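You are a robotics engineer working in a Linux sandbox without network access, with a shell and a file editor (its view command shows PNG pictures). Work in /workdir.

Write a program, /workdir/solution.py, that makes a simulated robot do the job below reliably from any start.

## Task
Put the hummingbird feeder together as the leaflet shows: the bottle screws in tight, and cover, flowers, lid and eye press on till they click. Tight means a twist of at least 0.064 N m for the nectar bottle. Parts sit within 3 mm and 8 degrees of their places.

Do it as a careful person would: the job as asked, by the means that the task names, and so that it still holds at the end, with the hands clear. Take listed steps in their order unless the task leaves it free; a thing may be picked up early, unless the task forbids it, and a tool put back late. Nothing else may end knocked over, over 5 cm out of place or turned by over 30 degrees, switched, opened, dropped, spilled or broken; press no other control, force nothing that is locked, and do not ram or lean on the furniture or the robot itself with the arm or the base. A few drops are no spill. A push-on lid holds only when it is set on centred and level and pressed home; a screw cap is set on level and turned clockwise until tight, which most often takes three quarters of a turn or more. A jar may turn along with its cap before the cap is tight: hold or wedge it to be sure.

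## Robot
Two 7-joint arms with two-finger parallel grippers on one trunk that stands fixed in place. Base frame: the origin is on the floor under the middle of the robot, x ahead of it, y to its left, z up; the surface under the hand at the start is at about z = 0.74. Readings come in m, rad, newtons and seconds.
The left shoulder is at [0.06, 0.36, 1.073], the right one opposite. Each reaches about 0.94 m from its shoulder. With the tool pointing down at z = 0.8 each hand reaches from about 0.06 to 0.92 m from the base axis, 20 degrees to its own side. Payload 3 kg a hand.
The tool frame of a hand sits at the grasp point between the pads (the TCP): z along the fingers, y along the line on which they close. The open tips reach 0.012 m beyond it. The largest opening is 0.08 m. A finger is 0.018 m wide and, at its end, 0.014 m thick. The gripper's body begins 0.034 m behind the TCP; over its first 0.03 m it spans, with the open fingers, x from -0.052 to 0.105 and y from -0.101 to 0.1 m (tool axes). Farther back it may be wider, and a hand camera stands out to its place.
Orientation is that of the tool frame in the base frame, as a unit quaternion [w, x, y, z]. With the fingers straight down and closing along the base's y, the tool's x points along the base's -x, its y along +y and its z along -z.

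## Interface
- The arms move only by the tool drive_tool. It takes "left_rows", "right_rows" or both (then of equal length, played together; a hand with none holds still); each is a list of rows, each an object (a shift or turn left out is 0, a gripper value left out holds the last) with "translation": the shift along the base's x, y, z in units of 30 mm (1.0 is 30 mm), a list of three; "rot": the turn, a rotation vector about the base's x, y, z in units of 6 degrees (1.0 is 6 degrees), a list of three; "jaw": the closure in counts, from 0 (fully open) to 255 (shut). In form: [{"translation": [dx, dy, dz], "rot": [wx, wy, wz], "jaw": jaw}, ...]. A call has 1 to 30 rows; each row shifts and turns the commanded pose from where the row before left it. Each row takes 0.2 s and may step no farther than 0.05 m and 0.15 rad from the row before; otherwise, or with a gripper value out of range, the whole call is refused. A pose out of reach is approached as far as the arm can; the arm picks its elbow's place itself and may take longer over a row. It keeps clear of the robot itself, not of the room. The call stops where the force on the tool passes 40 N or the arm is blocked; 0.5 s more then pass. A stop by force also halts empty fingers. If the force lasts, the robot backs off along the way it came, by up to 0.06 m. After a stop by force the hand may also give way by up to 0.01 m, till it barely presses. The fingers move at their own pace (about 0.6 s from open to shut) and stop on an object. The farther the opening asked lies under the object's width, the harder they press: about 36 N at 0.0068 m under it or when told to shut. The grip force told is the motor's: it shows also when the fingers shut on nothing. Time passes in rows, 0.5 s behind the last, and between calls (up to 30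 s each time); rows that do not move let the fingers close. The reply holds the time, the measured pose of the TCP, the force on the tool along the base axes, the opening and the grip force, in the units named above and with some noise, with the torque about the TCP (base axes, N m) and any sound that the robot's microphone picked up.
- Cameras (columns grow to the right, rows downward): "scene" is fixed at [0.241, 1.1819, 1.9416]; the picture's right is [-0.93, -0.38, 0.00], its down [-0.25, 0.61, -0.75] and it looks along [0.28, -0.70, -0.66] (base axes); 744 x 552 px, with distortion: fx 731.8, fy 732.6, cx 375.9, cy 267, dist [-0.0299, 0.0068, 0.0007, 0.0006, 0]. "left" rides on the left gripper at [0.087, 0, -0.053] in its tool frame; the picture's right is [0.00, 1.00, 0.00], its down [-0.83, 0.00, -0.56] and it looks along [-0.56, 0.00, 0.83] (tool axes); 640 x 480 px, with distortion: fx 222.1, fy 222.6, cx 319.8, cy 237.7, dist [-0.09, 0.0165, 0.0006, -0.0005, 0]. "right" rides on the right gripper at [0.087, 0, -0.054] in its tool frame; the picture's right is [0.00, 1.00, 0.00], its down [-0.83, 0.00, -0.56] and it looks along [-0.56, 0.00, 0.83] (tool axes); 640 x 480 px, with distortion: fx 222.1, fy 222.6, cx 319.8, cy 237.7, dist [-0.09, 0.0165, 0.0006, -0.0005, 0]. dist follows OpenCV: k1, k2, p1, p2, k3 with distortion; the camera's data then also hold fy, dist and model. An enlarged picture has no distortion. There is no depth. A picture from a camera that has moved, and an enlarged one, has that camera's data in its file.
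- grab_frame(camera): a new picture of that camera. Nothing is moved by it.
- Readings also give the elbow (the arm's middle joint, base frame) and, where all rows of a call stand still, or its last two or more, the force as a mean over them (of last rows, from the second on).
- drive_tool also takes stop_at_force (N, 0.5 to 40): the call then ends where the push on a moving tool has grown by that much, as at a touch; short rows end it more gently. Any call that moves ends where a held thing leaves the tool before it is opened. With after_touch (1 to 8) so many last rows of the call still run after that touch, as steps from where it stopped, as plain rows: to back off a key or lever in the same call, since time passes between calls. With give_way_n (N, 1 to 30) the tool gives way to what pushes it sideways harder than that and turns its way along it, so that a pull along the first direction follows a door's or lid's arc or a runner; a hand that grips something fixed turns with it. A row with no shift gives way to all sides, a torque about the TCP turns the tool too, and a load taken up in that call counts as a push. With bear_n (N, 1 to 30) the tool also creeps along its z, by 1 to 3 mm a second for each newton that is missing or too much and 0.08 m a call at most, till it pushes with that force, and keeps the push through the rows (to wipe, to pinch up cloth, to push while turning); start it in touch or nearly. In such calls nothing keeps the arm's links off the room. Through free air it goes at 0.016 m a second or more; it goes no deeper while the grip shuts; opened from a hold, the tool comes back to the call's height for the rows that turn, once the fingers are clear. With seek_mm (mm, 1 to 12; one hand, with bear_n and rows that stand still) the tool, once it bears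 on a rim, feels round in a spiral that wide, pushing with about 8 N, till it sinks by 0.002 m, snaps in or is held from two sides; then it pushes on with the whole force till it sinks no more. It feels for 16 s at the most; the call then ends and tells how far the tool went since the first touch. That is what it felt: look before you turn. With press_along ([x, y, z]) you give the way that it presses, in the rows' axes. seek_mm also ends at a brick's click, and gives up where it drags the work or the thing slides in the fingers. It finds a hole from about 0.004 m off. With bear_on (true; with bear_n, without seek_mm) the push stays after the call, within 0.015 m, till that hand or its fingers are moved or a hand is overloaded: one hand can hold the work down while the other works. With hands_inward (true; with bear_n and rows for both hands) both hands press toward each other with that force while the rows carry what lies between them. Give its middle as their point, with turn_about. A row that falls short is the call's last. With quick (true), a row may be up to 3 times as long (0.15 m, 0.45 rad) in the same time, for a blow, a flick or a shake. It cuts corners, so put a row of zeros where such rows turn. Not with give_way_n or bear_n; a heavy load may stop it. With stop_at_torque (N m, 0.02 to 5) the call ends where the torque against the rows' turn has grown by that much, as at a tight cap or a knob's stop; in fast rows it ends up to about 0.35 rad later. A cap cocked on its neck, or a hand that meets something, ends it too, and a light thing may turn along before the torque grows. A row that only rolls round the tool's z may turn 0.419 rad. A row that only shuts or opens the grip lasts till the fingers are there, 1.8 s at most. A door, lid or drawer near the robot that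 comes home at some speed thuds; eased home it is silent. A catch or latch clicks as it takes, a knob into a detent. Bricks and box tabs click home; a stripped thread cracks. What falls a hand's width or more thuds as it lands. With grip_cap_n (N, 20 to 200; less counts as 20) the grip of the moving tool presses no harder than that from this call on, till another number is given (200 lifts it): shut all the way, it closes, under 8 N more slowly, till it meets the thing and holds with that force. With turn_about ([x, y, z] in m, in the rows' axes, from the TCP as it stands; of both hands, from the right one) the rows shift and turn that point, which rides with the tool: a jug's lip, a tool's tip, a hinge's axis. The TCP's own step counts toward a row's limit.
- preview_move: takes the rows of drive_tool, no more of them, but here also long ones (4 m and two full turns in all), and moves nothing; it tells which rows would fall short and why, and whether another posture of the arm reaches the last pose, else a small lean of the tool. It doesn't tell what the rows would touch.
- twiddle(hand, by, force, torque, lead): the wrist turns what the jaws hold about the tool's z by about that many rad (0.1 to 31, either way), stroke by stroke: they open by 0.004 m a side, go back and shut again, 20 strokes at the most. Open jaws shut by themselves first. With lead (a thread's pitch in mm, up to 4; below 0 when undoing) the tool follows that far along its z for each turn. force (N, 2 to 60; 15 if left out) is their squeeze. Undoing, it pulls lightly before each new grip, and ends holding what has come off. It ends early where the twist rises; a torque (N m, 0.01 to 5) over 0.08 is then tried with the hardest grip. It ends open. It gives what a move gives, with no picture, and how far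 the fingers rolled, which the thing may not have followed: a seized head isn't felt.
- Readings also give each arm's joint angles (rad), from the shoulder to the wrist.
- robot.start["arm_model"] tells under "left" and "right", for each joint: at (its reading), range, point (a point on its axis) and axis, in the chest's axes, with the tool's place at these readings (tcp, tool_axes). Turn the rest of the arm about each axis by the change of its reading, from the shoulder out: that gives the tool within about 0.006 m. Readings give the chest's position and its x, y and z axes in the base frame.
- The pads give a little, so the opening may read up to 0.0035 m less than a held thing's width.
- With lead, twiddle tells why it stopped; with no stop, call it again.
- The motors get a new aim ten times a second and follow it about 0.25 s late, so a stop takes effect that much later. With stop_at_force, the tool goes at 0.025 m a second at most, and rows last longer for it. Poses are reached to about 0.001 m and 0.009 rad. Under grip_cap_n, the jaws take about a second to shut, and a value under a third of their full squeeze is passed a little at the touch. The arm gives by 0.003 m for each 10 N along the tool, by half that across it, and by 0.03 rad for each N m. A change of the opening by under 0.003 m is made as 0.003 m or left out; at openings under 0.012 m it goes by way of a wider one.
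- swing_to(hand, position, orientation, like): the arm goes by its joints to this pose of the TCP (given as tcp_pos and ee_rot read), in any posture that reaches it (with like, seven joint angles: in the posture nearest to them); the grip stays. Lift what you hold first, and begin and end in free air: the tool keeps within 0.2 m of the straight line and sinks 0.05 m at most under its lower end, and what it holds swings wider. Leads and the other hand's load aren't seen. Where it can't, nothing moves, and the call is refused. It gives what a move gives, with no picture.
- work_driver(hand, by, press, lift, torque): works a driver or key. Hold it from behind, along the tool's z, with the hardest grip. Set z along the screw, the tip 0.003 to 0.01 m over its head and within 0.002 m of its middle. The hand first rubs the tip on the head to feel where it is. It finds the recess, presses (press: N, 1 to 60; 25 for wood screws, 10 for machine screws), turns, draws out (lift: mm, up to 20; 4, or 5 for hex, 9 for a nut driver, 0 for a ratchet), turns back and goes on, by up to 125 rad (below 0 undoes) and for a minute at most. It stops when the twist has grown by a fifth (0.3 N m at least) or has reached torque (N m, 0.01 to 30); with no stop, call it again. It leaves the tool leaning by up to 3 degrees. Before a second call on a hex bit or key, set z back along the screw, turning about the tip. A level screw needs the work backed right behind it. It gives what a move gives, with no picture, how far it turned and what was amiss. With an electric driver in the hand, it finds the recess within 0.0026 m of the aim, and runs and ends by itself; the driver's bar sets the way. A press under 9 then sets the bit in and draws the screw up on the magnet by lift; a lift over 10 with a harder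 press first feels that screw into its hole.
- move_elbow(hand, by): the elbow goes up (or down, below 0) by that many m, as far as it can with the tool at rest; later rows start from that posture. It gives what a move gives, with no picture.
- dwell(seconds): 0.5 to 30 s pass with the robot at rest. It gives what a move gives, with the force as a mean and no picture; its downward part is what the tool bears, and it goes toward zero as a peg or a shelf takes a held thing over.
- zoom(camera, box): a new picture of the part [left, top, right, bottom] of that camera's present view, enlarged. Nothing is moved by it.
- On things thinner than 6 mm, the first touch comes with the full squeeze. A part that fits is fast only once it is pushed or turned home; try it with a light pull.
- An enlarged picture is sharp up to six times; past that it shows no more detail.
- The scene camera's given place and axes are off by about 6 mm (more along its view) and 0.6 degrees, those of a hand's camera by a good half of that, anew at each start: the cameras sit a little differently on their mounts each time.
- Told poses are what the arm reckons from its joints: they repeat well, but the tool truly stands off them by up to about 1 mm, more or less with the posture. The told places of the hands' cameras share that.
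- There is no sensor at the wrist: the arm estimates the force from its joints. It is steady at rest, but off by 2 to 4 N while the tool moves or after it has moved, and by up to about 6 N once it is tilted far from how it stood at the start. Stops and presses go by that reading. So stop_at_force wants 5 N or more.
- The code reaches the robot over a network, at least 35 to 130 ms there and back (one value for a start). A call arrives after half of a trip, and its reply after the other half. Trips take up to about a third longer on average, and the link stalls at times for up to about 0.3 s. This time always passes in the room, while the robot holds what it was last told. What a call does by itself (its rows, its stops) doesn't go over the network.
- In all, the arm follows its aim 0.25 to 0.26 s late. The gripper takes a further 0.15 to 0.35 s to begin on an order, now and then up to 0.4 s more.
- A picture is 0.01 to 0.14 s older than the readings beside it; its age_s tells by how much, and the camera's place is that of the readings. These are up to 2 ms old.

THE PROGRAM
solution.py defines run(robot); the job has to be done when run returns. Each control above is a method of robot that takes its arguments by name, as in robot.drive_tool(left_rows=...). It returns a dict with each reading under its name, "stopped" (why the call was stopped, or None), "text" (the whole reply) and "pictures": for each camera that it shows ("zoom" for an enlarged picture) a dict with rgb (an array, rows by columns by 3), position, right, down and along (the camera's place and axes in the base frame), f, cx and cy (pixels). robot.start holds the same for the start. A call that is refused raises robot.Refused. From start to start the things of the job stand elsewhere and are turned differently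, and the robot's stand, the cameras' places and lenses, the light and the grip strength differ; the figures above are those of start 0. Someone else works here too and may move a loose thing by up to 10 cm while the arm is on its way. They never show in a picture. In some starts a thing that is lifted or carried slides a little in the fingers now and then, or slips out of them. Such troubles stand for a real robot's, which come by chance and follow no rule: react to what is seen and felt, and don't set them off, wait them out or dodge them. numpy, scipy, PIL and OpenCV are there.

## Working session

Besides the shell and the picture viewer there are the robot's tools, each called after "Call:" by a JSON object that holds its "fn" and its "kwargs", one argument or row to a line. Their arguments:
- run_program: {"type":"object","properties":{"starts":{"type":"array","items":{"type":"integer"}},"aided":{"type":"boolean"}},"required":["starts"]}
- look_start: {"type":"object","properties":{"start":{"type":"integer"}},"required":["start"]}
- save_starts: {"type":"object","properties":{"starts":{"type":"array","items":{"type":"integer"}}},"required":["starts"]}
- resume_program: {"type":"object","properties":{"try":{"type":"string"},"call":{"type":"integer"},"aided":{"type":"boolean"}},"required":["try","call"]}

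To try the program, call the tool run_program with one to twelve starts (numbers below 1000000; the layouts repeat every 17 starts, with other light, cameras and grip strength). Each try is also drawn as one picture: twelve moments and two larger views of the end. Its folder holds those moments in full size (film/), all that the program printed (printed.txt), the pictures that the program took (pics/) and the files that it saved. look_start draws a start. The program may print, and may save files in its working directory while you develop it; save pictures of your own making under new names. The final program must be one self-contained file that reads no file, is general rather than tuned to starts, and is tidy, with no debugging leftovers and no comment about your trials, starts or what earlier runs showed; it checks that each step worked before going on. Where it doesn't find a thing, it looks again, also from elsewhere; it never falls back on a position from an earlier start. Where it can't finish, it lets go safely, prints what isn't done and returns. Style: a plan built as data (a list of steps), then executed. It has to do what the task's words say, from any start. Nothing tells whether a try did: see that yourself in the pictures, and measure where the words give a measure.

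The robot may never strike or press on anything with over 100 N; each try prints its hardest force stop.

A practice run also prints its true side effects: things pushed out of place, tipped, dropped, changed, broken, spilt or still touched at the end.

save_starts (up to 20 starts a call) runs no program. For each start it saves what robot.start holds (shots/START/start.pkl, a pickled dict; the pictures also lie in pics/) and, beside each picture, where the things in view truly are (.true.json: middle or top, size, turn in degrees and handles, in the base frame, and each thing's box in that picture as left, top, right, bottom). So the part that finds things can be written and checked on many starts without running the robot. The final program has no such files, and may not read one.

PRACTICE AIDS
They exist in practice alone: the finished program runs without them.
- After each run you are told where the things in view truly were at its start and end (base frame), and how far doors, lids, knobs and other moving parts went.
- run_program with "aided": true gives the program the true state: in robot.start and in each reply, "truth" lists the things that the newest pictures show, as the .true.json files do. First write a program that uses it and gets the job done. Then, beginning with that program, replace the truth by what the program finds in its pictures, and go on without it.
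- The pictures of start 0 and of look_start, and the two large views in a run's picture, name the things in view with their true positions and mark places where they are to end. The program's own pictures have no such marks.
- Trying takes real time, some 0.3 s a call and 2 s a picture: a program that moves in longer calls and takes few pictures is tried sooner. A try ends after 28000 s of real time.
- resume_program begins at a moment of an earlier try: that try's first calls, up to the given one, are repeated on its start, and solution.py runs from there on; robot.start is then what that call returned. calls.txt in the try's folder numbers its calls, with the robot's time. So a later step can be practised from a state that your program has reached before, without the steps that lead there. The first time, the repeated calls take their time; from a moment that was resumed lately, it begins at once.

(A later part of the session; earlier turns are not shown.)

```bash
cd /workdir/dev; cat p6_arm.py hooks.py build.py ed.py
```

```text
# ---------------------------------------------------------------- the arms

STIFFNESS = 1600  # N for each metre that the arm is told to go on against a hard stop


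def camera_pose(picture):
    axes = np.array([picture["right"], picture["down"], picture["along"]], float).T
    return frame(Rotation.from_matrix(axes).as_matrix(), picture["position"])


def rows_through(poses, stride, sweep):
    """Rows of drive_tool from the first pose through the others, none longer than `stride` m or `sweep` rad."""
    rows = []
    for here, there in zip(poses, poses[1:]):
        shift = there[:3, 3] - here[:3, 3]
        spin = Rotation.from_matrix(there[:3, :3] @ here[:3, :3].T).as_rotvec()
        count = int(np.ceil(max(norm(shift) / stride, norm(spin) / sweep) - 1e-3))
        rows += [{"translation": (shift / count / 0.03).tolist(), "rot": (spin / count / (6 * DEG)).tolist()}
                 for _ in range(count)]
    return rows


def miss(pose, other):
    """How far two poses are apart, as (distance, angle)."""
    return norm(pose[:3, 3] - other[:3, 3]), Rotation.from_matrix(pose[:3, :3] @ other[:3, :3].T).magnitude()


class Arm:
    """One arm with its gripper and camera; `readings` and `sounds` are shared with the other arm."""

    def __init__(self, robot, side, readings, sounds):
        self.robot, self.side, self.readings, self.sounds = robot, side, readings, sounds
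        self.sign = 1 if side == "left" else -1
        self.rest = frame(about(UP, -self.sign * 90 * DEG) @ DOWN, (0.66, self.sign * 0.53, 1.04))
        self.easy_joints = list(readings[f"{side}_joint angles"])
        self.lens = self.call("grab_frame", camera=side)["pictures"][side]
        self.mount, self.calibrated = inverse(self.pose) @ camera_pose(self.lens), False

    def call(self, control, **arguments):
        try:
            reply = getattr(self.robot, control)(**arguments)
        except self.robot.Refused as refusal:
            raise Setback(f"the robot refused {control}: {refusal}") from refusal
        self.readings.update(reply)
        if reply.get("heard"):
            self.sounds.append(str(reply["heard"]))
        return reply

    @property
    def pose(self):
        w, *xyz = self.readings[f"{self.side}_ee_rot"]
        return frame(Rotation.from_quat([*xyz, w]).as_matrix(), self.readings[f"{self.side}_tcp_pos"])

    @property
    def gap(self):
        return self.readings[f"{self.side}_finger_gap"]

    @property
    def force(self):
        return np.array(self.readings[f"{self.side}_wrist_force"])

    @property
    def wound_up(self):
        """Whether the shoulder has come round backwards, where it soon meets its limit."""
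        swivel, lift = self.readings[f"{self.side}_joint angles"][:2]
        return abs(swivel) > 1.5 and lift < 0.7

    def posture(self, poses):
        return Posture(self.sign, SHOULDER * [1, self.sign, 1], np.asarray(poses))

    def drive(self, rows, **options):
        """Play rows; tells whether they ran to their end."""
        return not any(self.call("drive_tool", **{f"{self.side}_rows": rows[start:start + 30]}, **options)["stopped"]
                       for start in range(0, len(rows), 30))

    def move(self, *poses, stride=0.045, **options):
        return self.drive(rows_through([self.pose, *poses], stride, 0.14), **options)

    def settle(self, pose, within=0.3 * MM):
        """Take out what a move left over."""
        for _ in range(3):
            distance, angle = miss(self.pose, pose)
            if distance < within and angle < within / 0.04:
                return
            self.move(pose)

    def feel(self, pose, force=6, stride=0.005):
        """Move slowly to a pose, or until something is touched; tells how far short it ended."""
        if not self.move(pose, stride=stride, stop_at_force=force) and miss(self.pose, pose)[0] > 2.5 * MM:
            self.move(pose, stride=stride / 2, stop_at_force=force)
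        return miss(self.pose, pose)[0]

    def set_gap(self, gap):
        self.drive([{"jaw": int(np.clip(round(255 * (1 - gap / 0.08)), 0, 255))}])

    def open_wide(self):
        if self.gap < 0.075:
            self.set_gap(0.08)

    def holds(self, gap):
        """Whether the fingers still hold what they had at this opening."""
        return abs(self.gap - gap) < 3 * MM and self.gap > MM

    def unload(self, idle):
        """Rise until the tool no longer presses down; `idle` is what the force reads in free air."""
        for _ in range(4):
            push = self.force[2] - idle[2]
            if push < 3:
                return
            self.move(shifted(self.pose, UP * (push - 1) / STIFFNESS))

    def push(self, enough):
        """Press straight down ever harder until `enough()` or the arm's limit, then take the push off again."""
        start, pushed = self.pose, np.zeros(3)
        while not enough() and self.force[2] < 35.5 and pushed[2] > -0.04:
            shift = np.array([*0.7 * (start - self.pose)[:2, 3], -min(4, 38 - self.force[2]) / STIFFNESS])
            if not self.move(shifted(self.pose, shift)):
                return
            pushed += shift
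        self.move(shifted(self.pose, -pushed), stride=0.008)

    def sweep(self, start, end, stride, sweep):
        """Poses from one to another, turning the way round that the wrist allows."""
        posture = self.posture([start, end])
        lean, yaw = posture.lean, posture.yaw
        turning = abs(yaw[1] - yaw[0]) + norm(lean[1] - lean[0])
        count = int(max(miss(start, end)[0] / stride, turning / sweep)) + 2
        return frame(turn(np.linspace(*lean, count)) @ about(UP, np.linspace(*yaw, count)) @ DOWN,
                     np.linspace(start[:3, 3], end[:3, 3], count))

    def can_pass(self, *poses):
        """Whether the robot itself finds all of these poses in reach, one after the other."""
        path = [self.pose]
        for pose in poses:
            path += list(self.sweep(path[-1], pose, 0.25, 0.7)[1:])
        return "every row is in reach" in self.call(
            "preview_move", **{f"{self.side}_rows": rows_through(path, 1.0, 1.0)[:30]})["text"]

    def travel(self, goal, relief, load=np.zeros((0, 3))):
        """Go to a pose high over everything; `load` are points of a held thing in the tool frame."""
        path = self.sweep(self.pose, goal, 0.03, 0.13)
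        if miss(self.pose, goal)[0] > 0.03 or miss(self.pose, goal)[1] > 0.2:
            points = apply(path, np.concatenate([finger_points(self.gap), HAND_BODY, load]))
            lack = (np.maximum(relief.height(points, 18 * MM) + 0.02, TABLE + 0.06) - points[..., 2]).max(1)
            heights = np.pad(path[:, 2, 3] + np.maximum(lack, 0), 2, "edge")
            path[:, 2, 3] = np.lib.stride_tricks.sliding_window_view(heights, 5).max(1)
        if not self.move(*path, goal) or miss(self.pose, goal)[0] > 0.01 or miss(self.pose, goal)[1] > 0.1:
            raise Setback(f"the {self.side} arm was stopped on its way")

    def park(self, relief):
        """Go to the arm's place of rest, and stand there in an easy posture."""
        if miss(self.pose, self.rest)[0] > 0.02:
            with contextlib.suppress(Setback):
                self.travel(self.rest, relief)
        if miss(self.pose, self.rest)[0] > 0.02 or self.wound_up:
            self.move(shifted(self.pose, UP * max(1.05 - self.pose[2, 3], 0)))
            x, y, z, w = Rotation.from_matrix(self.rest[:3, :3]).as_quat()
            self.call("swing_to", hand=self.side, position=self.rest[:3, 3].tolist(), orientation=[w, x, y, z],
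                      like=self.easy_joints)

    def picture(self, points):
        """An enlarged picture that takes in the given points, as far as the camera sees them."""
        whole = View(self.lens, self.pose @ self.mount)
        pixels = np.clip(whole.project(points), 0, whole.size)
        half = np.maximum(np.ptp(pixels, axis=0) / 2, whole.size / 12.2)
        middle = np.clip((pixels.min(0) + pixels.max(0)) / 2, half, whole.size - half)
        box = np.concatenate([middle - half, middle + half]).astype(int).tolist()
        return self.call("zoom", camera=self.side, box=box)["pictures"]["zoom"]

    def look(self, points):
        return View(self.picture(points), self.pose @ self.mount, self.pose @ hand_blocks(self.gap)[:7])

    def look_at(self, points, margin):
        return self.look((points[::8, None] + margin * np.vstack([EYE3, -EYE3])).reshape(-1, 3))

    def calibrate(self):
        """Find out from a picture of the open fingers how the camera truly sits."""
        views = [View(self.picture(apply(self.pose, grid((-0.012, 0.016), (-0.062, 0.062), (-0.03, 0.012)))), self.mount)]
        edges = Wire(open_hand_edges(), self.mount[:3, 3])
        steps = np.arange(-6, 7) * 1.5 * MM
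        first = scan(edges, [np.eye(4)], grid(steps, steps, steps), views, 1.5 * MM, keep=1)[0]
        match = refine(edges, first, views, (3, 3, 3, 0.2, 0.2, 0.2), (2, 1.5, 1, 0.7, 0.5, 0.4))
        if match.support > 0.6:
            self.mount, self.calibrated = inverse(match.pose) @ self.mount, True


# ======================= dev hooks
import time as _t, pickle as _pk, traceback as _tb
_G={'n':0,'job':None,'log':open('log.txt','w')}
def _log(*a):
    j=_G['job']; c=j.arm.readings['clock'] if j else 0
    print(f'[{c:6.1f}]',*a,file=_G['log'],flush=True)
def _f(v,k=1): return '('+' '.join(f'{x:.{k}f}' for x in np.ravel(v))+')'
def _shot(name,views,things,others=()):
    for v in views[:1]:
        im=np.ascontiguousarray(v.rgb).copy()
        for shape,pose,col in things:
            for u in trace(shape,pose,v,300,others)[2]: cv2.circle(im,(int(u[0]*16),int(u[1]*16)),14,col,-1,cv2.LINE_AA,4)
        _pk.dump([dict(jpg=cv2.imencode('.jpg',w.rgb,[1,92])[1],pose=w.pose,blocks=w.blocks,focal=w.focal,centre=w.centre,fit=things[0][1]) for w in views],open(f"v{_G['n']+1:03d}.pkl",'wb'))
        _G['n']+=1; cv2.putText(im,f"{_G['n']} {name}",(5,22),0,.7,(255,255,0),2)
        cv2.imwrite(f"o{_G['n']:03d}.jpg",im[...,::-1],[cv2.IMWRITE_JPEG_QUALITY,85])
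_locate=locate
def locate(kind,poses,views,spread,others=(),**k):
    r=_locate(kind,poses,views,spread,others,**k)
    if not _G.get('quiet'):
        d=r.pose[:3,3]-poses[len(poses)//2][:3,3]
        _shot(f'{kind.name} {r.support:.2f}',views,[(kind.shape,r.pose,(0,255,0))],others)
        _log(f"   #{_G['n']} locate {kind.name} n={len(poses)} sup={r.support:.2f} d={_f(d*1000)} at={_f(r.middle,4)} tilt={np.degrees(r.tilt):.1f} yaw={np.degrees(heading(r.pose[:3,0])):.0f}")
    return r
def _wrap(cls,name,before=None,after=None):
    f=getattr(cls,name)
    def g(self,*a,**k):
        if before: before(self,*a,**k)
        r=f(self,*a,**k)
        if after: after(r,self,*a,**k)
        return r
    g.__name__=name; setattr(cls,name,g)
def _call(r,self,control,**k):
    if 'tr' in _G: _G['tr'].append(f"{self.force[2]:.0f}N/{norm(self.force[:2]):.0f}@{(self.pose[2,3]*1000)%100:.1f}")
    if control=='zoom': _G['pic']=r['pictures']['zoom']
    if r.get('truth'):
        for t in r['truth']: _G.setdefault('truth',{})[t['name'],round(t['centre'][0],2),round(t['centre'][1],2)]=t
        _G['last']=r['truth']
    if r.get('stopped') or r.get('heard'): _log('   !',control,self.side,(r.get('stopped') or '').split('hand): ')[-1][:45].replace('\n',' '),'heard',r.get('heard'),'p',_f(self.pose[:3,3],4),'F',_f(self.force),'gap',self.gap)
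    if control!='preview_move' and 'out of reach' in r.get('text',''): _log('   ! out of reach',_f(self.readings[f'{self.side}_joint angles'],2))
    if control=='preview_move' and 'every row is in reach' not in r['text']: _log('   preview:',r['text'][:300].replace('\n',' '))
_wrap(Arm,'call',after=_call)
_wrap(Arm,'feel',after=lambda r,s,p,*a,**k:_log(f'   feel short={r*1000:.1f}',_f((s.pose[:3,3]-p[:3,3])*1000),'F',_f(s.force)))
_wrap(Arm,'settle',after=lambda r,s,p,*a,**k:miss(s.pose,p)[0]>.0009 and _log(f'   settle left',_f((s.pose[:3,3]-p[:3,3])*1000),f'{np.degrees(miss(s.pose,p)[1]):.2f}'))
0 and _wrap(Arm,'unload',before=lambda s,i:_log('   unload F',_f(s.force),'idle',_f(i),'p',_f(s.pose[:3,3],4)),after=lambda r,s,i:_log('      ->',_f(s.force),'p',_f(s.pose[:3,3],4)))
def _jt(r,s,*a,**k):
    q=np.array(s.readings[f'{s.side}_joint angles']); (abs(q[0])>1.2 or q[1]<0.1) and _log('   joints',s.side[0],_f(q,2),'elbow',_f(s.readings[f'{s.side}_elbow'],2),'tcp',_f(s.pose[:3,3],2),'z',_f(s.pose[:3,2],1))
_wrap(Arm,'travel',after=_jt)
def _pu(s,e): _G['tr']=[]
_wrap(Arm,'push',_pu,lambda r,s,e:_log('   push',' '.join(_G.pop('tr')),'clicked',e()))
_wrap(Arm,'calibrate',after=lambda r,s:_log('calibrated',s.side,s.calibrated))
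def _init(r,s,robot): _G['job']=s
_wrap(Job,'__init__',after=_init)
def _ph(r,s):
    _pk.dump([dict(jpg=cv2.imencode('.jpg',w.rgb,[1,92])[1],pose=w.pose,blocks=w.blocks,focal=w.focal,centre=w.centre,fit=k) for k in (0,1) for w in r[k]],open(f"v{900+s.surveys}.pkl",'wb'))
_wrap(Job,'photograph_table',after=_ph)
_gather=gather
def gather(kinds,o,v,known,*a):
    r=_gather(kinds,o,v,known,*a); m=sum(k.count-sum(t.kind is k for t in known+r) for k in kinds)
    if m: _log('   missing',m,[k.name for k in kinds])
    return r
def _sv0(s,step): _G['quiet']=True; _log('survey')
def _sv1(r,s,step):
    _G['quiet']=False; _log('  found',[(t.kind.name[:6],_f(t.middle[:2],3),round(np.degrees(t.tilt)),round(float(t.support),2)) for t in s.things])
_wrap(Job,'survey',_sv0,_sv1)
def _tk(s,part,plan):
    t=[np.degrees(angle_between(p[:3,2],-UP))*(1 if p[2,0]>0 else -1) for p in (plan.take,plan.put)]
    _log(f'take {part.kind.name} at {_f(part.middle,3)} tilt {np.degrees(part.tilt):.0f} {plan.side} score {plan.score:.1f} tilts {_f(t,0)} w={plan.width} goal {_f(plan.goal[:3,3],3)} {np.degrees(angle_between(plan.goal[:3,2],UP)):.0f}')
_wrap(Job,'take',_tk,lambda r,s,p,pl:_log('   hold',None if r is None else _f(r[:3,3]*1000),'gap',s.arm.gap))
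_look_at=Arm.look_at
def look_at(self,*a):
    _G['view']=_look_at(self,*a); return _G['view']
Arm.look_at=look_at
def _sh(r,s,part,hold):
    m=refine(part.kind.shape,part.pose,[_G['view']],(.01,)*6,(0.3,))
    _shot(f'held {m.support:.2f}',[_G['view']],[(part.kind.shape,part.pose,(0,255,0))])
    _log(f"   #{_G['n']} held sup={m.support:.2f} d={_f((spot(r,part.kind.shape.middle)-spot(hold,part.kind.shape.middle))*1000)} rot={_f(np.degrees(Rotation.from_matrix(r[:3,:3]@hold[:3,:3].T).as_rotvec()))}")
_wrap(Job,'sight_held',after=_sh)
DROPS={}
_carry=Job.carry
def carry(self,part,hold,pose):
    name=part.kind.name.split()[-1]; arm=self.arm
    if DROPS.get(name,0)>0 and miss(arm.pose,pose)[0]>0.08:
        DROPS[name]-=1; rng=np.random.default_rng(int(arm.readings['clock']*10))
        def drive(rows,**o):
            del arm.drive
            k=int(rng.integers(3,max(4,min(len(rows)-2,14)))); rows=[dict(r) for r in rows[:k+3]]
            rows[k]['jaw']=int(np.clip(255*(1-(arm.gap+.012)/.08),0,255)); arm.drive(rows); _log('   DEV DROP',name,_f(arm.pose[:3,3],3))
            arm.call('dwell',seconds=0.5); return False
        arm.drive=drive
    return _carry(self,part,hold,pose)
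Job.carry=carry
_wrap(Arm,'call',after=lambda r,s,c,**k: c=='swing_to' and _log('   SWING',s.side,_f(s.readings[f'{s.side}_joint angles'],2)))
_print=print
def print(*a,**k):
    if 'file' in k: return _print(*a,**k)
    _log('##',*a)
    if not str(a[0]).startswith('done'): _print(f"[{_G['job'].arm.readings['clock']:.0f}]",*a)
_run=run
def run(robot):
    t0=_t.time()
    try: _run(robot)
    except Exception: _log(_tb.format_exc()); _print(_tb.format_exc()[-700:])
    import resource; _print('MB',resource.getrusage(0).ru_maxrss//1024,'real',round(_t.time()-t0),'cpu',round(_t.process_time()),'sim',_G['job'].arm.readings['clock'])
import sys
src=''.join(open(f'/workdir/dev/{f}.py').read() for f in ('p1_geom','p2_parts','p3_view','p4_find','p5_plan','p6_arm','p7_job'))
if 'final' not in sys.argv:
    src+=open('/workdir/dev/hooks.py').read()
    for a in sys.argv[1:]: src+='\n'+a+'\n'
open('/workdir/solution.py','w').write(src); compile(src,'solution.py','exec'); print(len(src.splitlines()),'lines')
def sub(f,a,b,n=1):
    p='/workdir/dev/'+f+'.py'; s=open(p).read()
    assert s.count(a)>=1,(f,'missing',a[:60]); assert n==0 or s.count(a)==n,(f,s.count(a),a[:60])
    open(p,'w').write(s.replace(a,b))
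```

```bash
cd /workdir/dev; sed -n 1,300p p7_job.py
```

```text
# ---------------------------------------------------------------- the job

@dataclass
class Step:
    """One panel of the leaflet: a part, its seat in the frame of the part that takes it, and what to do.

    It sits the same after a turn of `period` degrees (0: any). It enters `depth` mm above its seat and may be
    let go at the heights `let_go` (mm) above it. `fingertips` is their opening (mm) for pressing it home.
    """
    title: str
    actions: tuple
    kind: Kind
    onto: Kind = None
    seat: np.ndarray = None
    period: int = 0
    depth: float = 0
    let_go: tuple = (0,)
    fingertips: float = 0


def backed(pose, distance):
    return shifted(pose, -distance * pose[..., :3, 2])


def outlines(things):
    return [(thing.kind.shape, thing.pose) for thing in things]


class Job:
    """What is known of the table and the feeder so far, and the actions of the plan."""

    VIEWPOINTS = ((0.0, 0.0, 0.0), (-0.08, -0.09, -0.02), (0.05, 0.09, 0.0))

    def __init__(self, robot):
        readings, self.sounds = dict(robot.start), []
        self.arms = {side: Arm(robot, side, readings, self.sounds) for side in SIDES}
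        self.arm = self.arms["left"]
        self.things, self.built = [], []
        self.part = self.overview = None
        self.surveys = self.misses = 0

    def others(self, *things):
        return [thing for thing in self.things if thing not in things]

    def relief(self, *without):
        return Relief(self.others(*without))

    def loose(self, kind=None):
        return [thing for thing in self.others(*self.built) if thing.kind.grips and kind in (None, thing.kind)]

    def member(self, kind):
        return next(thing for thing in self.built if thing.kind is kind)

    def seat(self, step):
        return self.member(step.onto).pose @ step.seat

    def use(self, side):
        """The arm of this side, with the other one out of its way."""
        if self.arm.side != side or not self.things:
            self.arms["left" if side == "right" else "right"].park(self.relief())
        self.arm = self.arms[side]
        if self.arm.wound_up:
            self.arm.park(self.relief())
        return self.arm

    # ---- looking

    def look_down_from(self, side, place):
        """Hold the camera of one open hand at a place high over the table."""
        arm = self.use(side)
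        arm.open_wide()
        rotation = about(UP, -arm.sign * 90 * DEG) @ about((0, 1, 0), 18 * DEG) @ DOWN
        arm.travel(frame(rotation, place - rotation @ arm.mount[:3, 3]), self.relief())
        arm.call("dwell", seconds=0.5)
        if not arm.calibrated:
            arm.calibrate()
        return arm

    def photograph_table(self):
        """Wide and close pictures of the whole table, from other viewpoints than the last time."""
        wide, close = [], []
        dx, dy, dz = self.VIEWPOINTS[self.surveys % len(self.VIEWPOINTS)]
        self.surveys += 1
        for side, sign, ys in (("left", 1, (0.08, 0.28, 0.48)), ("right", -1, (-0.12, -0.32, -0.52))):
            for y in ys:
                arm = self.look_down_from(side, (0.7 + dx, y + sign * dy, 1.1 + dz))
                middle = y + sign * (dy - 0.03)
                wide.append(arm.look(grid((0.47, 1.0), (middle - 0.17, middle + 0.17), [TABLE])))
                close += [arm.look(grid(xs, (middle - 0.12, middle + 0.12), [TABLE]))
                          for xs in ((0.47, 0.79), (0.69, 1.0))]
        return wide, close

    def photograph_feeder(self, step):
        """Close pictures of the feeder and of the seat that is to be filled next."""
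        x, y, _ = self.built[0].middle
        side, sign = ("left", 1) if y > 0.03 else ("right", -1)
        arm = self.look_down_from(side, (np.clip(x, 0.64, 0.72), y + sign * 0.06, 1.1))
        return [arm.look_at(thing.points, 12 * MM) for thing in (self.built[0], Thing(step.kind, self.seat(step)))]

    def find_feeder(self, views, known, least):
        """The basin and all that is built on it, brought up to date; nothing if it is not to be seen."""
        if not self.built:
            return gather([BASIN], self.overview, views, known, least)
        basin = self.built[0]
        unmoved = locate(BASIN, spun(basin.pose, BASIN.period, 6), best_views(views, BASIN.shape, basin.middle),
                         9 * MM, outlines(self.built[1:]), sag=0.3)
        for found in gather([BASIN], self.overview, views, known, least, [unmoved]):
            moved = norm(found.middle - basin.middle) > 5 * MM
            self.shift_feeder(basin, found.pose, BASIN.period)
            if moved and any(thing.kind is FLOWER for thing in self.built):
                cover = self.member(COVER)
                self.fit_feeder(cover, 360, best_views(views, COVER.shape, cover.middle))
            return self.built
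        return []

    def survey(self, step):
        """Find everything on the table anew, looking from elsewhere too if something is missing."""
        wide, views = [], []
        for least in (LIKELY, LIKELY - 0.04, LIKELY - 0.08):
            more_wide, close = self.photograph_table()
            wide, views = wide + more_wide, views + more_wide + close
            self.overview = Overview(wide)
            known = [find_leaflet(wide)]
            known += self.find_feeder(views, known, least)
            if len(known) == 1:
                continue
            if self.built:
                views += self.photograph_feeder(step)
            for kinds in ([COVER], [LONG_BOARD], [SQUARE_BOARD], [LID], [EYE], [BOTTLE], [FLOWER, VALVE]):
                seated = [self.fit_in_seat(step, views)] if self.built and step.kind in kinds else []
                known += gather(kinds, self.overview, views, known, least, seated)
            self.things = known
            if all(sum(thing.kind is kind for thing in known) == kind.count for kind in PARTS):
                return

    def fit_in_seat(self, step, views):
        """The best fit of the step's part in its seat or a little above it."""
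        seat = self.seat(step)
        return locate(step.kind, spun(seat, step.kind.period, 9), best_views(views, step.kind.shape, seat[:3, 3]),
                      2 * MM, outlines(self.built), rise=step.depth * MM, lean=2)

    def shift_feeder(self, member, pose, period):
        """Move all that is built along with one member that was seen at this pose."""
        top = UP * member.kind.shape.top
        pose = turned_like(frame(about(UP, heading(pose[:3, 0])), spot(pose, top) - top), member.pose, period)
        change = pose @ inverse(member.pose)
        for thing in self.built:
            thing.pose = change @ thing.pose

    def seen_with(self, member):
        """One member of the feeder and those that help to tell where it is and how it is turned."""
        helpers = {COVER: (FLOWER,), BOTTLE: (COVER, FLOWER)}.get(member.kind, ())
        return [member] + [thing for thing in self.built if thing.kind in helpers]

    def fit_feeder(self, member, period, views, in_front=()):
        """Bring the feeder's place up to date from pictures of one member."""
        seen = self.seen_with(member)
        kind = replace(member.kind, shape=Group([(thing.kind.shape, inverse(member.pose) @ thing.pose) for thing in seen]))
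        poses = shifted(spun(member.pose, period, 6), UP * (TABLE - self.built[0].pose[2, 3]))
        others = outlines([thing for thing in [*self.built, *in_front] if thing not in seen])
        fit = locate(kind, poses, views, 9 * MM, others, lean=0.3)
        if fit.support < LIKELY:
            raise Setback("the feeder is not where it was")
        self.shift_feeder(member, fit.pose, period)

    def sight_feeder(self, kind, *in_front):
        member = self.member(kind)
        view = self.arm.look_at(np.concatenate([thing.points for thing in self.seen_with(member)]), 8 * MM)
        self.fit_feeder(member, kind.period, [view], in_front)

    def sight(self, part, spread):
        """Bring a loose part's pose up to date from a close look."""
        views, others = [self.arm.look_at(part.points, spread + 4 * MM)], screens(self.others(part), part.middle)
        floor = np.array([*part.middle[:2], max(self.relief(part).height(part.middle), TABLE)])
        fit = locate(part.kind, [resting(part.kind.shape, part.pose[:3, :3], floor)], views, spread, others)
        other = locate(part.kind, list(rest_poses(part.kind, floor)), views, spread + 4 * MM, others)
        if other.support > fit.support + 0.02:
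            fit = other
        if fit.support < LIKELY:
            raise Setback(f"the {part.kind.name} is not where it was")
        part.pose = fit.pose if part.kind.period == 360 else turned_like(fit.pose, part.pose, part.kind.period)

    def sight_held(self, part, hold):
        """How a part really sits in the hand, which need not be as it was taken."""
        arm, shape = self.arm, part.kind.shape
        part.pose = arm.pose @ hold
        views, axes = [arm.look_at(part.points, 7 * MM)], arm.pose[:3, :3]
        spin = 8 * np.abs(hold[:3, 2]) * bool(part.kind.period)
        kept = refine(shape, part.pose, views, (1.5, 1, 0.7, *(spin + (1, 2, 1))), (2, 1.5, 1, 0.6, 0.4, 0.3), axes)
        steps = np.arange(-7, 8) * 1.5 * MM
        swung = arm.pose @ frame(about((0, 1, 0), np.arange(-30, 31, 5) * DEG)) @ hold
        slid = max((refine(shape, pose, views, (3, 1, 3, *(spin + (1, 5, 1))), (2, 1.5, 1, 0.6, 0.4, 0.3), axes)
                    for pose in scan(shape, swung, grid(steps, [0], steps) @ axes.T, views, 1.5 * MM)),
                   key=lambda match: match.support)
        match = slid if slid.support > kept.support + 0.05 else kept
        if match.support < 0.35:
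            raise Setback(f"the {part.kind.name} does not sit well in the hand")
        part.pose = match.pose
        return inverse(arm.pose) @ match.pose

    # ---- handling

    def opening(self, pose, width, relief):
        """How wide the fingers can open at this pose."""
        for gap in np.minimum(width + np.array([16, 11, 8]) * MM, 0.08):
            if relief.room(apply(pose, finger_points(gap)), 3 * MM) >= 3 * MM:
                return gap
        return width + PLAY

    def hover(self, pose, relief):
        """A pose over the given one at which the wide open hand has room."""
        points = apply(pose, np.concatenate([finger_points(0.08), HAND_BODY]))
        return shifted(pose, UP * max((relief.height(points, 6 * MM) + 8 * MM - points[:, 2]).max(), 0.02))

    def take(self, part, plan):
        """Pick a part up and tell how it sits in the hand; None if it lies otherwise than the plan assumed."""
        arm, relief, grasp = self.use(plan.side), self.relief(part), inverse(part.pose) @ plan.take
        arm.open_wide()
        arm.travel(self.hover(backed(plan.take, 0.025), self.relief()), self.relief())
        self.sight(part, 6 * MM)
        take = part.pose @ grasp
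        if miss(take, plan.take)[0] > 5 * MM or miss(take, plan.take)[1] > 9 * DEG:
            return None
        take = frame(turn(swing(take[:3, 2], plan.take[:3, 2])) @ take[:3, :3], take[:3, 3])
        arm.set_gap(self.opening(plan.take, plan.width, relief))
        arm.move(backed(take, 0.025), stride=0.02)
        arm.settle(backed(take, 0.025), 0.5 * MM)
        self.misses += 1
        if arm.feel(take) > 3 * MM:
            raise Setback(f"the fingers met something on their way to the {part.kind.name}")
        arm.settle(take, 0.8 * MM)
        arm.set_gap(0)
        if not -4 * MM < arm.gap - plan.width < 2.5 * MM:
            raise Setback(f"the fingers did not get the {part.kind.name}")
        self.misses = 0
        hold = inverse(arm.pose) @ part.pose
        hold[1, 3] = inverse(grasp)[1, 3]
        return hold

    def carry(self, part, hold, pose):
        load = apply(hold, thinned(part.kind.shape.skin, 6 * MM))
        gap = self.arm.gap
        try:
            self.arm.travel(pose, self.relief(part), load)
        finally:
            if not self.arm.holds(gap):
                raise Setback(f"the {part.kind.name} slipped out of the fingers")

    def release(self, part, hold, idle):
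        arm = self.arm
        arm.unload(idle)
        part.pose = arm.pose @ hold
        arm.set_gap(self.opening(arm.pose, arm.gap + MM, self.relief(part)))
        away = backed(arm.pose, 0.028)
        arm.move(away, stride=0.01)
        arm.move(self.hover(away, self.relief()))
        arm.open_wide()

    def set_down(self, part, hold, pose):
        """Lower a held part onto the table with the tool at this pose, and let go."""
        self.carry(part, hold, shifted(pose, UP * 0.015))
        idle = self.arm.force
        self.arm.feel(shifted(pose, -UP * 0.5 * MM), stride=0.003)
        self.release(part, hold, idle)

    def insert(self, part, hold, plan, step, height):
        """Lower a held part into its seat, up to `height` above it, and let go."""
        arm, put = self.arm, plan.put
        self.sounds.clear()
        for _ in range(5):
            hover = shifted(put, UP * ((step.depth + 20) * MM - height))
            self.carry(part, hold, hover)
            hold = self.sight_held(part, hold)
            self.sight_feeder(step.onto, part)
            last, put = put, shifted(turned_like(self.seat(step), put @ hold, step.period), UP * height) @ inverse(hold)
            if miss(put, last)[0] > 4 * MM or miss(put, last)[1] > 6 * DEG:
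                continue
            arm.settle(shifted(put, UP * ((step.depth + 2.5) * MM - height)), 0.2 * MM)
            idle = arm.force
            if arm.feel(put, 7, 0.0025) + height < (step.depth - 3) * MM:
                return self.release(part, hold, idle)
            arm.unload(idle)
        raise Setback(f"the {part.kind.name} does not go in")

    def passable(self, part, plans, lift):
        """The first of the plans that its arm can follow."""
        for plan in plans:
            if self.use(plan.side).can_pass(backed(plan.take, 0.025), plan.take, shifted(plan.take, UP * lift),
                                            shifted(plan.put, UP * lift), plan.put):
                return plan
        self.misses += 2
        raise Setback(f"no arm reaches the {part.kind.name}")

    def relocate(self, part, plans, finish=None):
        """Move a part by one of the plans: to a place on the table, or else as `finish` does it."""
        plan = self.passable(part, plans, 0.06)
        hold = self.take(part, plan)
        if hold is None:
```

```bash
cd /workdir/dev; sed -n 301,600p p7_job.py; cat dv.py; ls
```

```text
            return
        taken, gap = self.arm.pose, self.arm.gap
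        try:
            if finish:
                return finish(part, hold, plan)
            self.set_down(part, hold, plan.goal @ inverse(hold))
        except Setback:
            if self.arm.holds(gap):
                self.set_down(part, hold, taken)
            raise
        self.sight(part, 0.025)

    def clear_away(self, things, reserved=()):
        """Move one of these things to a free place; tells whether any of them could be taken."""
        for thing in things:
            plans = detours(Planner(thing, self.relief(thing)), [*self.others(thing), *reserved], self.overview)
            for first in plans:
                self.relocate(thing, itertools.chain([first], plans))
                return True
        return False

    def drag(self, part):
        """Slide a part that the fingers cannot take to where they can."""
        relief = self.relief(part)
        plans = drags(part, relief, self.overview)[:12]
        plans.sort(key=lambda plan: not Planner(Thing(part.kind, plan.goal), relief).can_take())
        plan, arm, before = self.passable(part, plans, 0.0), self.arm, part.middle
        arm.open_wide()
        arm.travel(self.hover(backed(plan.take, 0.025), self.relief()), self.relief())
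        self.sight(part, 6 * MM)
        start = shifted(plan.take, (part.middle - before) * [1, 1, 0])
        arm.set_gap(0)
        arm.move(shifted(start, UP * 0.012), stride=0.02)
        arm.settle(shifted(start, UP * 0.012), 0.5 * MM)
        arm.feel(shifted(start, -UP * 3 * MM), stride=0.003)
        arm.move(shifted(arm.pose, -UP * 4 / STIFFNESS))
        shift = plan.put[:3, 3] - plan.take[:3, 3]
        arm.move(shifted(arm.pose, shift), stride=0.005, stop_at_force=15)
        part.pose = shifted(part.pose, (arm.pose - start)[:3, 3] * [1, 1, 0])
        arm.move(self.hover(shifted(arm.pose, UP * 0.015), self.relief()), stride=0.015)
        arm.open_wide()
        self.sight(part, 0.03)

    def make_room(self, part):
        """Give the hand room at a part: take a neighbour away, or else drag the part out."""
        near = [thing for thing in self.loose() if thing is not part and gaps(part.middle, 0.06, thing) < 0]
        if self.misses or not self.clear_away(thing for thing in near if Planner(part, self.relief(part, thing)).can_take()):
            self.drag(part)
        self.misses = 0

    # ---- the actions of the plan

    def stand_basin(self, step):
        """Get the basin to a clear place at which the arms can work on it."""
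        for _ in range(12):
            if not self.loose(BASIN):
                raise Setback("the basin is not to be seen")
            basin = self.loose(BASIN)[0]
            if not self.advance_basin(basin):
                self.built = [basin]
                return
        raise Setback("the basin could not be brought to a clear place")

    def advance_basin(self, basin):
        """Make one move that brings the basin to a good site or clears that; tells whether there was one to make."""
        planner, loose = Planner(basin, self.relief(basin)), [thing for thing in self.loose() if thing is not basin]
        for site in building_sites(basin, self.others(basin), self.overview):
            there = norm((site - basin.middle)[:2]) < 0.008
            ghost = basin if there else Thing(BASIN, frame(basin.pose[:3, :3], site))
            in_way = [thing for thing in loose if gaps(ghost.middle, BASIN.shape.radius, thing) < 4 * MM]
            if self.clear_away(riders(basin, loose) + in_way, [ghost]):
                return True
            plans = [] if there or in_way else planner.transfers(ghost.pose, 0)
            if plans:
                self.relocate(basin, spread_out(plans))
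            if plans or there:
                return not there
        raise Setback("there is no place for the basin")

    def bring(self, step):
        """Get a part of the step's kind into its seat, by way of other places if need be."""
        for _ in range(12):
            seat = self.seat(step)
            parts = sorted(self.loose(step.kind), key=lambda part: norm(part.middle - seat[:3, 3]))
            if not parts:
                raise Setback(f"no {step.kind.name} is to be seen")
            self.part = parts[0]
            if norm((self.part.pose[:3, 3] - seat[:3, 3])[:2]) < 3 * MM and self.part.tilt < 12 * DEG:
                return
            self.advance(step, parts)
        raise Setback(f"the {step.kind.name} could not be brought to its seat")

    def advance(self, step, parts):
        """Make one move that brings one of the parts into its seat or nearer to that."""
        goals = {height * MM: shifted(self.seat(step), UP * height * MM) for height in step.let_go}
        parts = [part for part in parts if not riders(part, self.others(part, *self.built))] or parts
        if self.clear_away(riders(parts[0], self.others(parts[0], *self.built))):
            return
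        planners = [Planner(part, self.relief(part)) for part in parts if self.misses < 2]
        for (height, goal), planner in itertools.product(goals.items(), planners):
            plans = planner.transfers(goal, step.period)
            if plans:
                return self.relocate(planner.thing, spread_out(plans),
                                     functools.partial(self.insert, step=step, height=height))
        for planner in planners:
            plans = detours(planner, self.others(planner.thing), self.overview,
                            lambda onward: onward.transfers(goals[max(goals)], step.period))
            for first in plans:
                return self.relocate(planner.thing, itertools.chain([first], plans))
        self.make_room(parts[0])

    def come_over(self, step, grasp_depth, gap):
        """Bring the best arm over the seat, pointing straight down, and look at the feeder.

        Tells the tool's pose at which the TCP is `grasp_depth` under the top of the seated part.
        """
        tcp, relief = (0, 0, step.kind.shape.top - grasp_depth), self.relief(self.part)
        poses = frame(about(UP, SPINS) @ DOWN, spot(self.seat(step), tcp))
        scores = {side: ease(poses, gap, relief) + rate(poses, np.ones(len(poses), bool), relief, side)
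                  + 0.4 * (side == self.arm.side) for side in SIDES}
        side = max(scores, key=lambda side: scores[side].max())
        if not np.isfinite(scores[side].max()):
            raise Setback("no arm gets at the feeder from above")
        pose = poses[scores[side].argmax()]
        self.use(side).travel(shifted(pose, UP * (grasp_depth + 0.027 + step.depth * MM)), self.relief())
        self.sight_feeder(step.onto, self.part)
        return frame(pose[:3, :3], spot(self.seat(step), tcp))

    def press(self, step):
        """Push the part with the fingertips until it clicks."""
        if self.clicked():
            return
        pose, arm = self.come_over(step, -0.012, step.fingertips * MM), self.arm
        arm.set_gap(step.fingertips * MM)
        arm.settle(shifted(pose, UP * (step.depth + 3) * MM), 0.5 * MM)
        arm.feel(pose, 8, 0.003)
        arm.push(self.clicked)
        arm.move(shifted(pose, UP * 0.03))
        if not self.clicked():
            raise Setback(f"the {step.kind.name} did not click")

    def clicked(self):
        return any("snap" in sound or "click" in sound for sound in self.sounds)

    def screw(self, step):
        """Turn the bottle clockwise from above, stroke by stroke, until it is tight."""
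        pose, arm = self.come_over(step, 0.011, 0.07), self.arm
        posture = arm.posture(pose)
        pose = frame(about(UP, posture.yaw - posture.twist + 125 * DEG) @ DOWN, pose[:3, 3])
        arm.open_wide()
        arm.travel(frame(pose[:3, :3], arm.pose[:3, 3]), self.relief())
        arm.settle(shifted(pose, UP * 0.03), 0.5 * MM)
        if arm.feel(pose) > 3 * MM:
            raise Setback("the fingers met something on their way over the bottle")
        for _ in range(6):
            arm.settle(pose, 0.5 * MM)
            idle = arm.force
            arm.set_gap(0)
            if abs(arm.gap - 0.052) > 3 * MM:
                raise Setback("the fingers did not get the bottle")
            try:
                tight = any(self.turns_feeder_along() for _ in range(5))
            finally:
                arm.unload(idle)
            arm.set_gap(0.07)
            if tight:
                arm.move(shifted(arm.pose, UP * 0.05))
                return
            pose = frame(pose[:3, :3], (*arm.pose[:2, 3], pose[2, 3]))
            back = arm.posture([arm.pose, pose]).yaw
            arm.drive([{"rot": [0, 0, float(back[1] - back[0]) / 14 / (6 * DEG)]}] * 14)
        raise Setback("the bottle does not get tight")

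    def turns_feeder_along(self):
        """Turn the held bottle by 48 degrees, bearing down, and tell whether the feeder followed.

        Pressed onto the table so, the feeder stays put until the twist is several times what counts as tight.
        """
        cover = self.member(COVER)
        before = heading(cover.pose[:3, 0])
        self.arm.drive([{}] * 2 + [{"rot": [0, 0, -2]}] * 4, bear_n=15)
        self.sight_feeder(COVER)
        return abs(wrap(heading(cover.pose[:3, 0]) - before)) > 6 * DEG

    def check(self, step):
        """Make sure by looking that the part sits in its seat, and count it as built."""
        part = self.part
        part.pose = turned_like(self.seat(step), part.pose, step.period)
        if norm(self.arm.pose[:3, 3] - part.middle) < step.kind.shape.radius + 0.06:
            self.sight_feeder(step.onto, part)
        else:
            self.come_over(step, -0.012, self.arm.gap)
        seat, view = self.seat(step), self.arm.look_at(part.points, 8 * MM)
        fit = self.fit_in_seat(step, [view])
        off, ray = fit.middle - spot(seat, step.kind.shape.middle), fit.middle - view.eye
        off -= ray * min(off[2], 0) / ray[2]  # it cannot be under its seat: one picture tells depth poorly
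        if fit.support < 0.4 or norm(off) > 2.5 * MM or fit.tilt > 6 * DEG:
            raise Setback(f"the {step.kind.name} does not sit in its place")
        part.pose = frame(about(UP, heading(fit.pose[:3, 0])), seat[:3, 3]) if step.kind.period else seat
        self.built.append(part)

    def let_go(self):
        """Open the hand and lift it clear of whatever it was at."""
        arm = self.arm
        if arm.pose[2, 3] < 1.0:
            arm.set_gap(min(arm.gap + 0.008, 0.08))
            arm.move(backed(arm.pose, 0.025), stride=0.01)
            arm.move(self.hover(arm.pose, self.relief()))


def spread_out(plans):
    """The best plan, then ever less alike ones to fall back on."""
    return [plans[index] for index in (0, 1, 3, 7, 15, 31, 63, 127) if index < len(plans)]


PARTS = (BASIN, VALVE, COVER, FLOWER, BOTTLE, LID, EYE)
DROP_IN, PRESS_ON, SCREW_IN = (Job.bring, Job.check), (Job.bring, Job.press, Job.check), (Job.bring, Job.screw, Job.check)
PLAN = [
    Step("stand the basin within reach", (Job.stand_basin,), BASIN),
    Step("set the float valve into the basin's ring", DROP_IN, VALVE, BASIN, frame(place=(0, 0, 4.6 * MM)), depth=5.4),
    Step("press the cover onto the basin", PRESS_ON, COVER, BASIN, frame(about(UP, 36 * DEG), (0, 0, 20 * MM)),
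         period=72, depth=7.8, fingertips=30),
    *[Step(f"press flower {number} into the cover", PRESS_ON, FLOWER, COVER, seat, period=72, depth=11, let_go=(0, 5))
      for number, seat in enumerate(fivefold(frame(place=(43 * MM, 0, 3 * MM))), 1)],
    Step("screw the bottle in tight", SCREW_IN, BOTTLE, COVER, frame(place=(0, 0, 18.2 * MM)), depth=15, let_go=(6,)),
    Step("press the lid onto the bottle", PRESS_ON, LID, BOTTLE, frame(place=(0, 0, 108 * MM)), depth=7.5, fingertips=20),
    Step("press the eye into the lid", PRESS_ON, EYE, LID, frame(about(UP, 90 * DEG), (0, 0, 10.7 * MM)), period=36,
         depth=11.5, let_go=(2, 5, 8)),
]
ATTEMPTS = 6


def carry_out(job, step):
    """Try a step until it has worked, looking at the table anew after each setback."""
    job.sounds.clear()
    for attempt in range(ATTEMPTS):
        try:
            if attempt:
                job.let_go()
            if attempt or not job.things:
                job.survey(step)
            for action in step.actions:
                action(job, step)
            return True
        except Setback as setback:
            print(f"setback: {setback}")
    return False


def run(robot):
    job, done = Job(robot), 0
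    while done < len(PLAN) and carry_out(job, PLAN[done]):
        print(f"done: {PLAN[done].title}")
        done += 1
    for step in PLAN[done:]:
        print(f"NOT done: {step.title}")
    try:
        if done < len(PLAN):
            job.let_go()
        job.arm.park(job.relief())
    except Setback as setback:
        print(f"the hand could not be drawn back: {setback}")
import sys,time,os
os.chdir('/workdir/dev')
for f in ('p1_geom','p2_parts','p3_view','p4_find','p5_plan','sdata'): exec(compile(open(f+'.py').read(),f+'.py','exec'))
TABLE=0.74
NAMES={'feeder basin':BASIN,'float valve':VALVE,'feeder cover':COVER,'feeder flower':FLOWER,'nectar bottle':BOTTLE,'bottle lid':LID,'hanging eye':EYE,'leaflet':LEAFLET}
def tk(t): return NAMES.get(t['name']) or (LONG_BOARD if t['size'][0]>0.1 else SQUARE_BOARD)
def nearest(T,th):
    c=[(norm((np.array(t['centre'])-th.middle)[:2]),t) for t in T if tk(t) is th.kind]
    return min(c,key=lambda p:p[0])
KN={k.name:k for k in (BASIN,COVER,VALVE,FLOWER,BOTTLE,LID,EYE,LONG_BOARD,SQUARE_BOARD,LEAFLET)}
def crop(v,p,half,things=(),n=320,label='',others=()):
    c=v.project(np.array(p)); h=half*v.scale(np.array(p))
    M=np.array([[2*h/n,0,c[0]-h],[0,2*h/n,c[1]-h]])
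    im=cv2.warpAffine(v.rgb,M,(n,n),flags=cv2.WARP_INVERSE_MAP|cv2.INTER_CUBIC)
    for th in things:
        px=trace(th.kind.shape,th.pose,v,260,others)[2]
        for u in (px-M[:,2])/M[0,0]: cv2.circle(im,(int(u[0]*16),int(u[1]*16)),10,(0,255,0),-1,cv2.LINE_AA,4)
    cv2.putText(im,label,(5,16),0,.5,(255,255,0),1); return im

def layout(L):
    K,lo,hi=pickle.load(open(f'/workdir/dev/known{L}.pkl','rb'))
    return [Thing(KN[n],p,su) for n,p,su in K],lo,hi
def pv(run,n):
    V=[]
    for d in pickle.load(open(glob.glob(f'/workdir/runs/{run}*/v{n:03d}.pkl')[0],'rb')):
        v=View(dict(rgb=cv2.imdecode(d['jpg'],1),f=d['focal'][0],fy=d['focal'][1],cx=d['centre'][0]+.5,cy=d['centre'][1]+.5),d['pose'],d['blocks']); v.fit=d['fit']; V.append(v)
    return V
def sheet(ims,cols,f='/tmp/a.png'):
    ims=ims+[ims[0]*0]*(-len(ims)%cols)
    cv2.imwrite(f,np.vstack([np.hstack(ims[i:i+cols]) for i in range(0,len(ims),cols)])[...,::-1])
build.py
c1.py
cal.pkl
cal4.npy
dv.py
e1.py
e10.py
e11.py
e12.py
e13.py
e14.py
e2.py
e3.py
e4.py
e5.py
e6.py
e7.py
e8.py
e9.py
ed.py
f1.py
f2.py
f3.py
f4.py
f5.py
f6.py
f7.py
f8.py
fing.npy
g1.py
g2.py
g3.py
g4.py
g5.py
g6.py
h1.py
h2.py
h3.py
h4.py
h5.py
h6.py
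hooks.py
known0.pkl
known1.pkl
known10.pkl
known11.pkl
known12.pkl
known13.pkl
known14.pkl
known15.pkl
known16.pkl
known2.pkl
known3.pkl
known4.pkl
known5.pkl
known6.pkl
known7.pkl
known8.pkl
known9.pkl
lib0.py
m1.py
m10.py
m11.py
m2.py
m3.py
m4.py
m5.py
m6.py
m7.py
m8.py
m9.py
meas.py
p1_geom.py
p2_parts.py
p3_view.py
p4_find.py
p5_plan.py
p6_arm.py
p7_job.py
scal.pkl
sdata.py
shapefit.py
wire.pkl
```

```bash
cd /workdir/dev; cat f7.py; echo ----; cat g6.py; echo ----; cat h6.py; echo; cat sdata.py | head -60; ls /workdir/runs | tail -20; nproc; free -m
```

```text
exec(open('/workdir/dev/dv.py').read())
for s in [int(a) for a in sys.argv[1:]] or sorted(SRUNS):
    V=sviews(s); T=alltruth(s); t0=time.time()
    W=[v for v in V if v.tag=='wide']; O=Overview(W)
    known=[find_leaflet(W)]
    for kinds in ([BASIN],[COVER],[LONG_BOARD],[SQUARE_BOARD],[LID],[EYE],[BOTTLE],[FLOWER,VALVE]):
        known+=gather(kinds,O,V,known,LIKELY)
    out=[]
    for th in known[1:]:
        if any(tk(t) is th.kind for t in T):
            d,t=nearest(T,th)
            if d>0.003 or abs(np.degrees(th.tilt)-t['tilt'])>4 or th.support<0.58: out.append(f"{th.kind.name} {d*1000:.0f} {np.degrees(th.tilt):.0f}/{t['tilt']} {th.support:.2f}")
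    print(s,len(known),f'{time.time()-t0:.0f}s',out,flush=True)
    pickle.dump(([(k.kind.name,k.pose,k.support) for k in known],O.low,O.high),open(f'/workdir/dev/known{s%17}.pkl','wb'))
----
__name__='x'
exec(open('/workdir/dev/g5.py').read())
# drop test: python g6.py kind tilt L...
kind={k.name.split()[-1]:k for k in PARTS}[sys.argv[1]]; tilt=float(sys.argv[2])
for L in [int(a) for a in sys.argv[3:]]:
    rng=np.random.default_rng(L); j=Sim(*layout(L)); t0=time.time()
    try:
        for st in PLAN:
            if st.kind is kind:
                part=j.loose(kind)[0]; a,b=part.middle,j.seat(st)[:3,3]
                for _ in range(200):
                    p=a+(b-a)*rng.uniform(0,1)+rng.normal(0,.03,3); p[2]=TABLE
                    spin=[s for t,s in kind.rests if t==tilt][0]
                    part.pose=resting(kind.shape,about(UP,rng.uniform(0,6.3))@about((0,1,0),tilt*DEG)@about(UP,spin*DEG),p)
                    if j.relief(part).room(part.points[None],3*MM)[0]>=1*MM and j.overview.inset(p)>.02: break
                j.out=[f'at {p[0]:.2f},{p[1]:.2f}']; t0=time.time()
                if kind is FLOWER: j.things=[t for t in j.things if t is part or t.kind is not FLOWER]
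                j.bring(st); break
            if not st.onto: st.actions[0](j,st); continue
            j.part=j.loose(st.kind)[0]; j.part.pose=j.seat(st); j.built.append(j.part)
    except Setback as e: j.out.append('FAIL '+str(e))
    print(L,' '.join(j.out),f'{time.time()-t0:.0f}s',flush=True)
----
exec(open('/workdir/dev/dv.py').read())
for run,n in (('024_start48',4),('024_start48',3),('022_start48',1),('022_start35',5)):
    V=pv(run,n); p=spot(V[0].fit,VALVE.shape.middle); r=[]
    for t in (0,180):
        f=locate(VALVE,[resting(VALVE.shape,about((0,1,0),t*DEG),np.array([*p[:2],.74]))],V,.006); r.append(f'{f.support:.2f} {f.middle.round(4)}')
    print(r)
K,lo,hi=layout(4); e=[k for k in K if k.kind is EYE][0]; b=[k for k in K if k.kind is BASIN][0]
lid=Thing(LID,shifted(b.pose,UP*.1462)); bot=Thing(BOTTLE,shifted(b.pose,UP*.0382))
oth=[k for k in K if k.kind in(BASIN,LONG_BOARD,SQUARE_BOARD,LEAFLET)]+[lid,bot]; rel=Relief(oth)
P=Planner(e,rel); g,t=P.takes[0]; ok=np.isfinite(np.maximum(*t.values()))
print(len(g.poses),ok.any(1).sum(),np.degrees(e.tilt))
for i in np.flatnonzero(ok.any(1)):
    T=g.poses[i,0]; pitch=np.degrees(angle_between(T[:3,2],-UP))
    if pitch<92:
        out=[]
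        for h in (0,2,5,8):
            pts=apply(lid.pose@frame(place=(0,0,(10.7+h)*MM))@T,finger_points(.02)); out.append(float(round(rel.room(pts,.006)*1000,1)))
        print(round(pitch),round(T[0,2],2),(T[:3,3]*1000).round(1),round(float(np.maximum(*t.values())[i].max()+g.quality[i]),1),out)

import glob,pickle,json
SRUNS={int(r.split('start')[-1]):r for r in glob.glob('/workdir/runs/01[789]_start*')}
def quat2R(q): return Rotation.from_quat([q[1],q[2],q[3],q[0]]).as_matrix()
def campose(p):
    R=np.array([p['right'],p['down'],p['along']]).T; u,_,vt=np.linalg.svd(R); return frame(u@vt,p['position'])
def load(s,tags=None):
    D=[d for d in pickle.load(open(SRUNS[s]+'/data.pkl','rb')) if tags is None or d['tag'] in tags]
    for d in D:
        d['pic']['rgb']=cv2.imdecode(np.frombuffer(d['pic'].pop('jpg'),np.uint8),1)
        d['tool']=frame(quat2R(d['rot']),d['tcp'])
    return D
def truths(s):
    o={}
    for d in pickle.load(open(SRUNS[s]+'/data.pkl','rb')):
        for t in d['truth'] or []: o[(t['name'],tuple(t['centre']))]=t
    return list(o.values())
def montage(ims,cols,w,out='/tmp/a.png'):
    ims=[cv2.resize(im,(w,w*ims[0].shape[0]//ims[0].shape[1]),interpolation=cv2.INTER_AREA) for im in ims]
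    while len(ims)%cols: ims.append(ims[0]*0)
    cv2.imwrite(out,np.vstack([np.hstack(ims[i:i+cols]) for i in range(0,len(ims),cols)])[...,::-1])
def sviews(s,tags=('wide','tile')):
    CAL=pickle.load(open('/workdir/dev/scal.pkl','rb')); V=[]
    for d in load(s,tags):
        v=View(d['pic'],d['tool']@CAL[s,d['hand']],d['tool']@hand_blocks(0.08)[:7]); v.tag=d['tag']; V.append(v)
    return V
def ltruth(s):
    seen={}
    for c in ('scene','left','right'):
        for t in json.load(open(f'/workdir/shots/{s%17}/pics/000_{c}.true.json'))['things']: seen[(t['name'],tuple(t['centre']))]=t
    return list(seen.values())
def alltruth(s):
    T=truths(s)
    for t in ltruth(s):
        if not any(u['name']==t['name'] and norm(np.array(u['centre'])-t['centre'])<0.02 for u in T): T.append(t)
    return T
026_start34
027_start34
028_start39
028_start48
028_start53
028_start54
028_start57
028_start58
028_start59
028_start60
028_start62
028_start63
028_start64
028_start66
029_start53
029_start54
029_start57
029_start60
029_start62
029_start63
2
               total        used        free      shared  buff/cache   available
Mem:            3984         358        3473          13         388        3626
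Swap:              0           0           0
```

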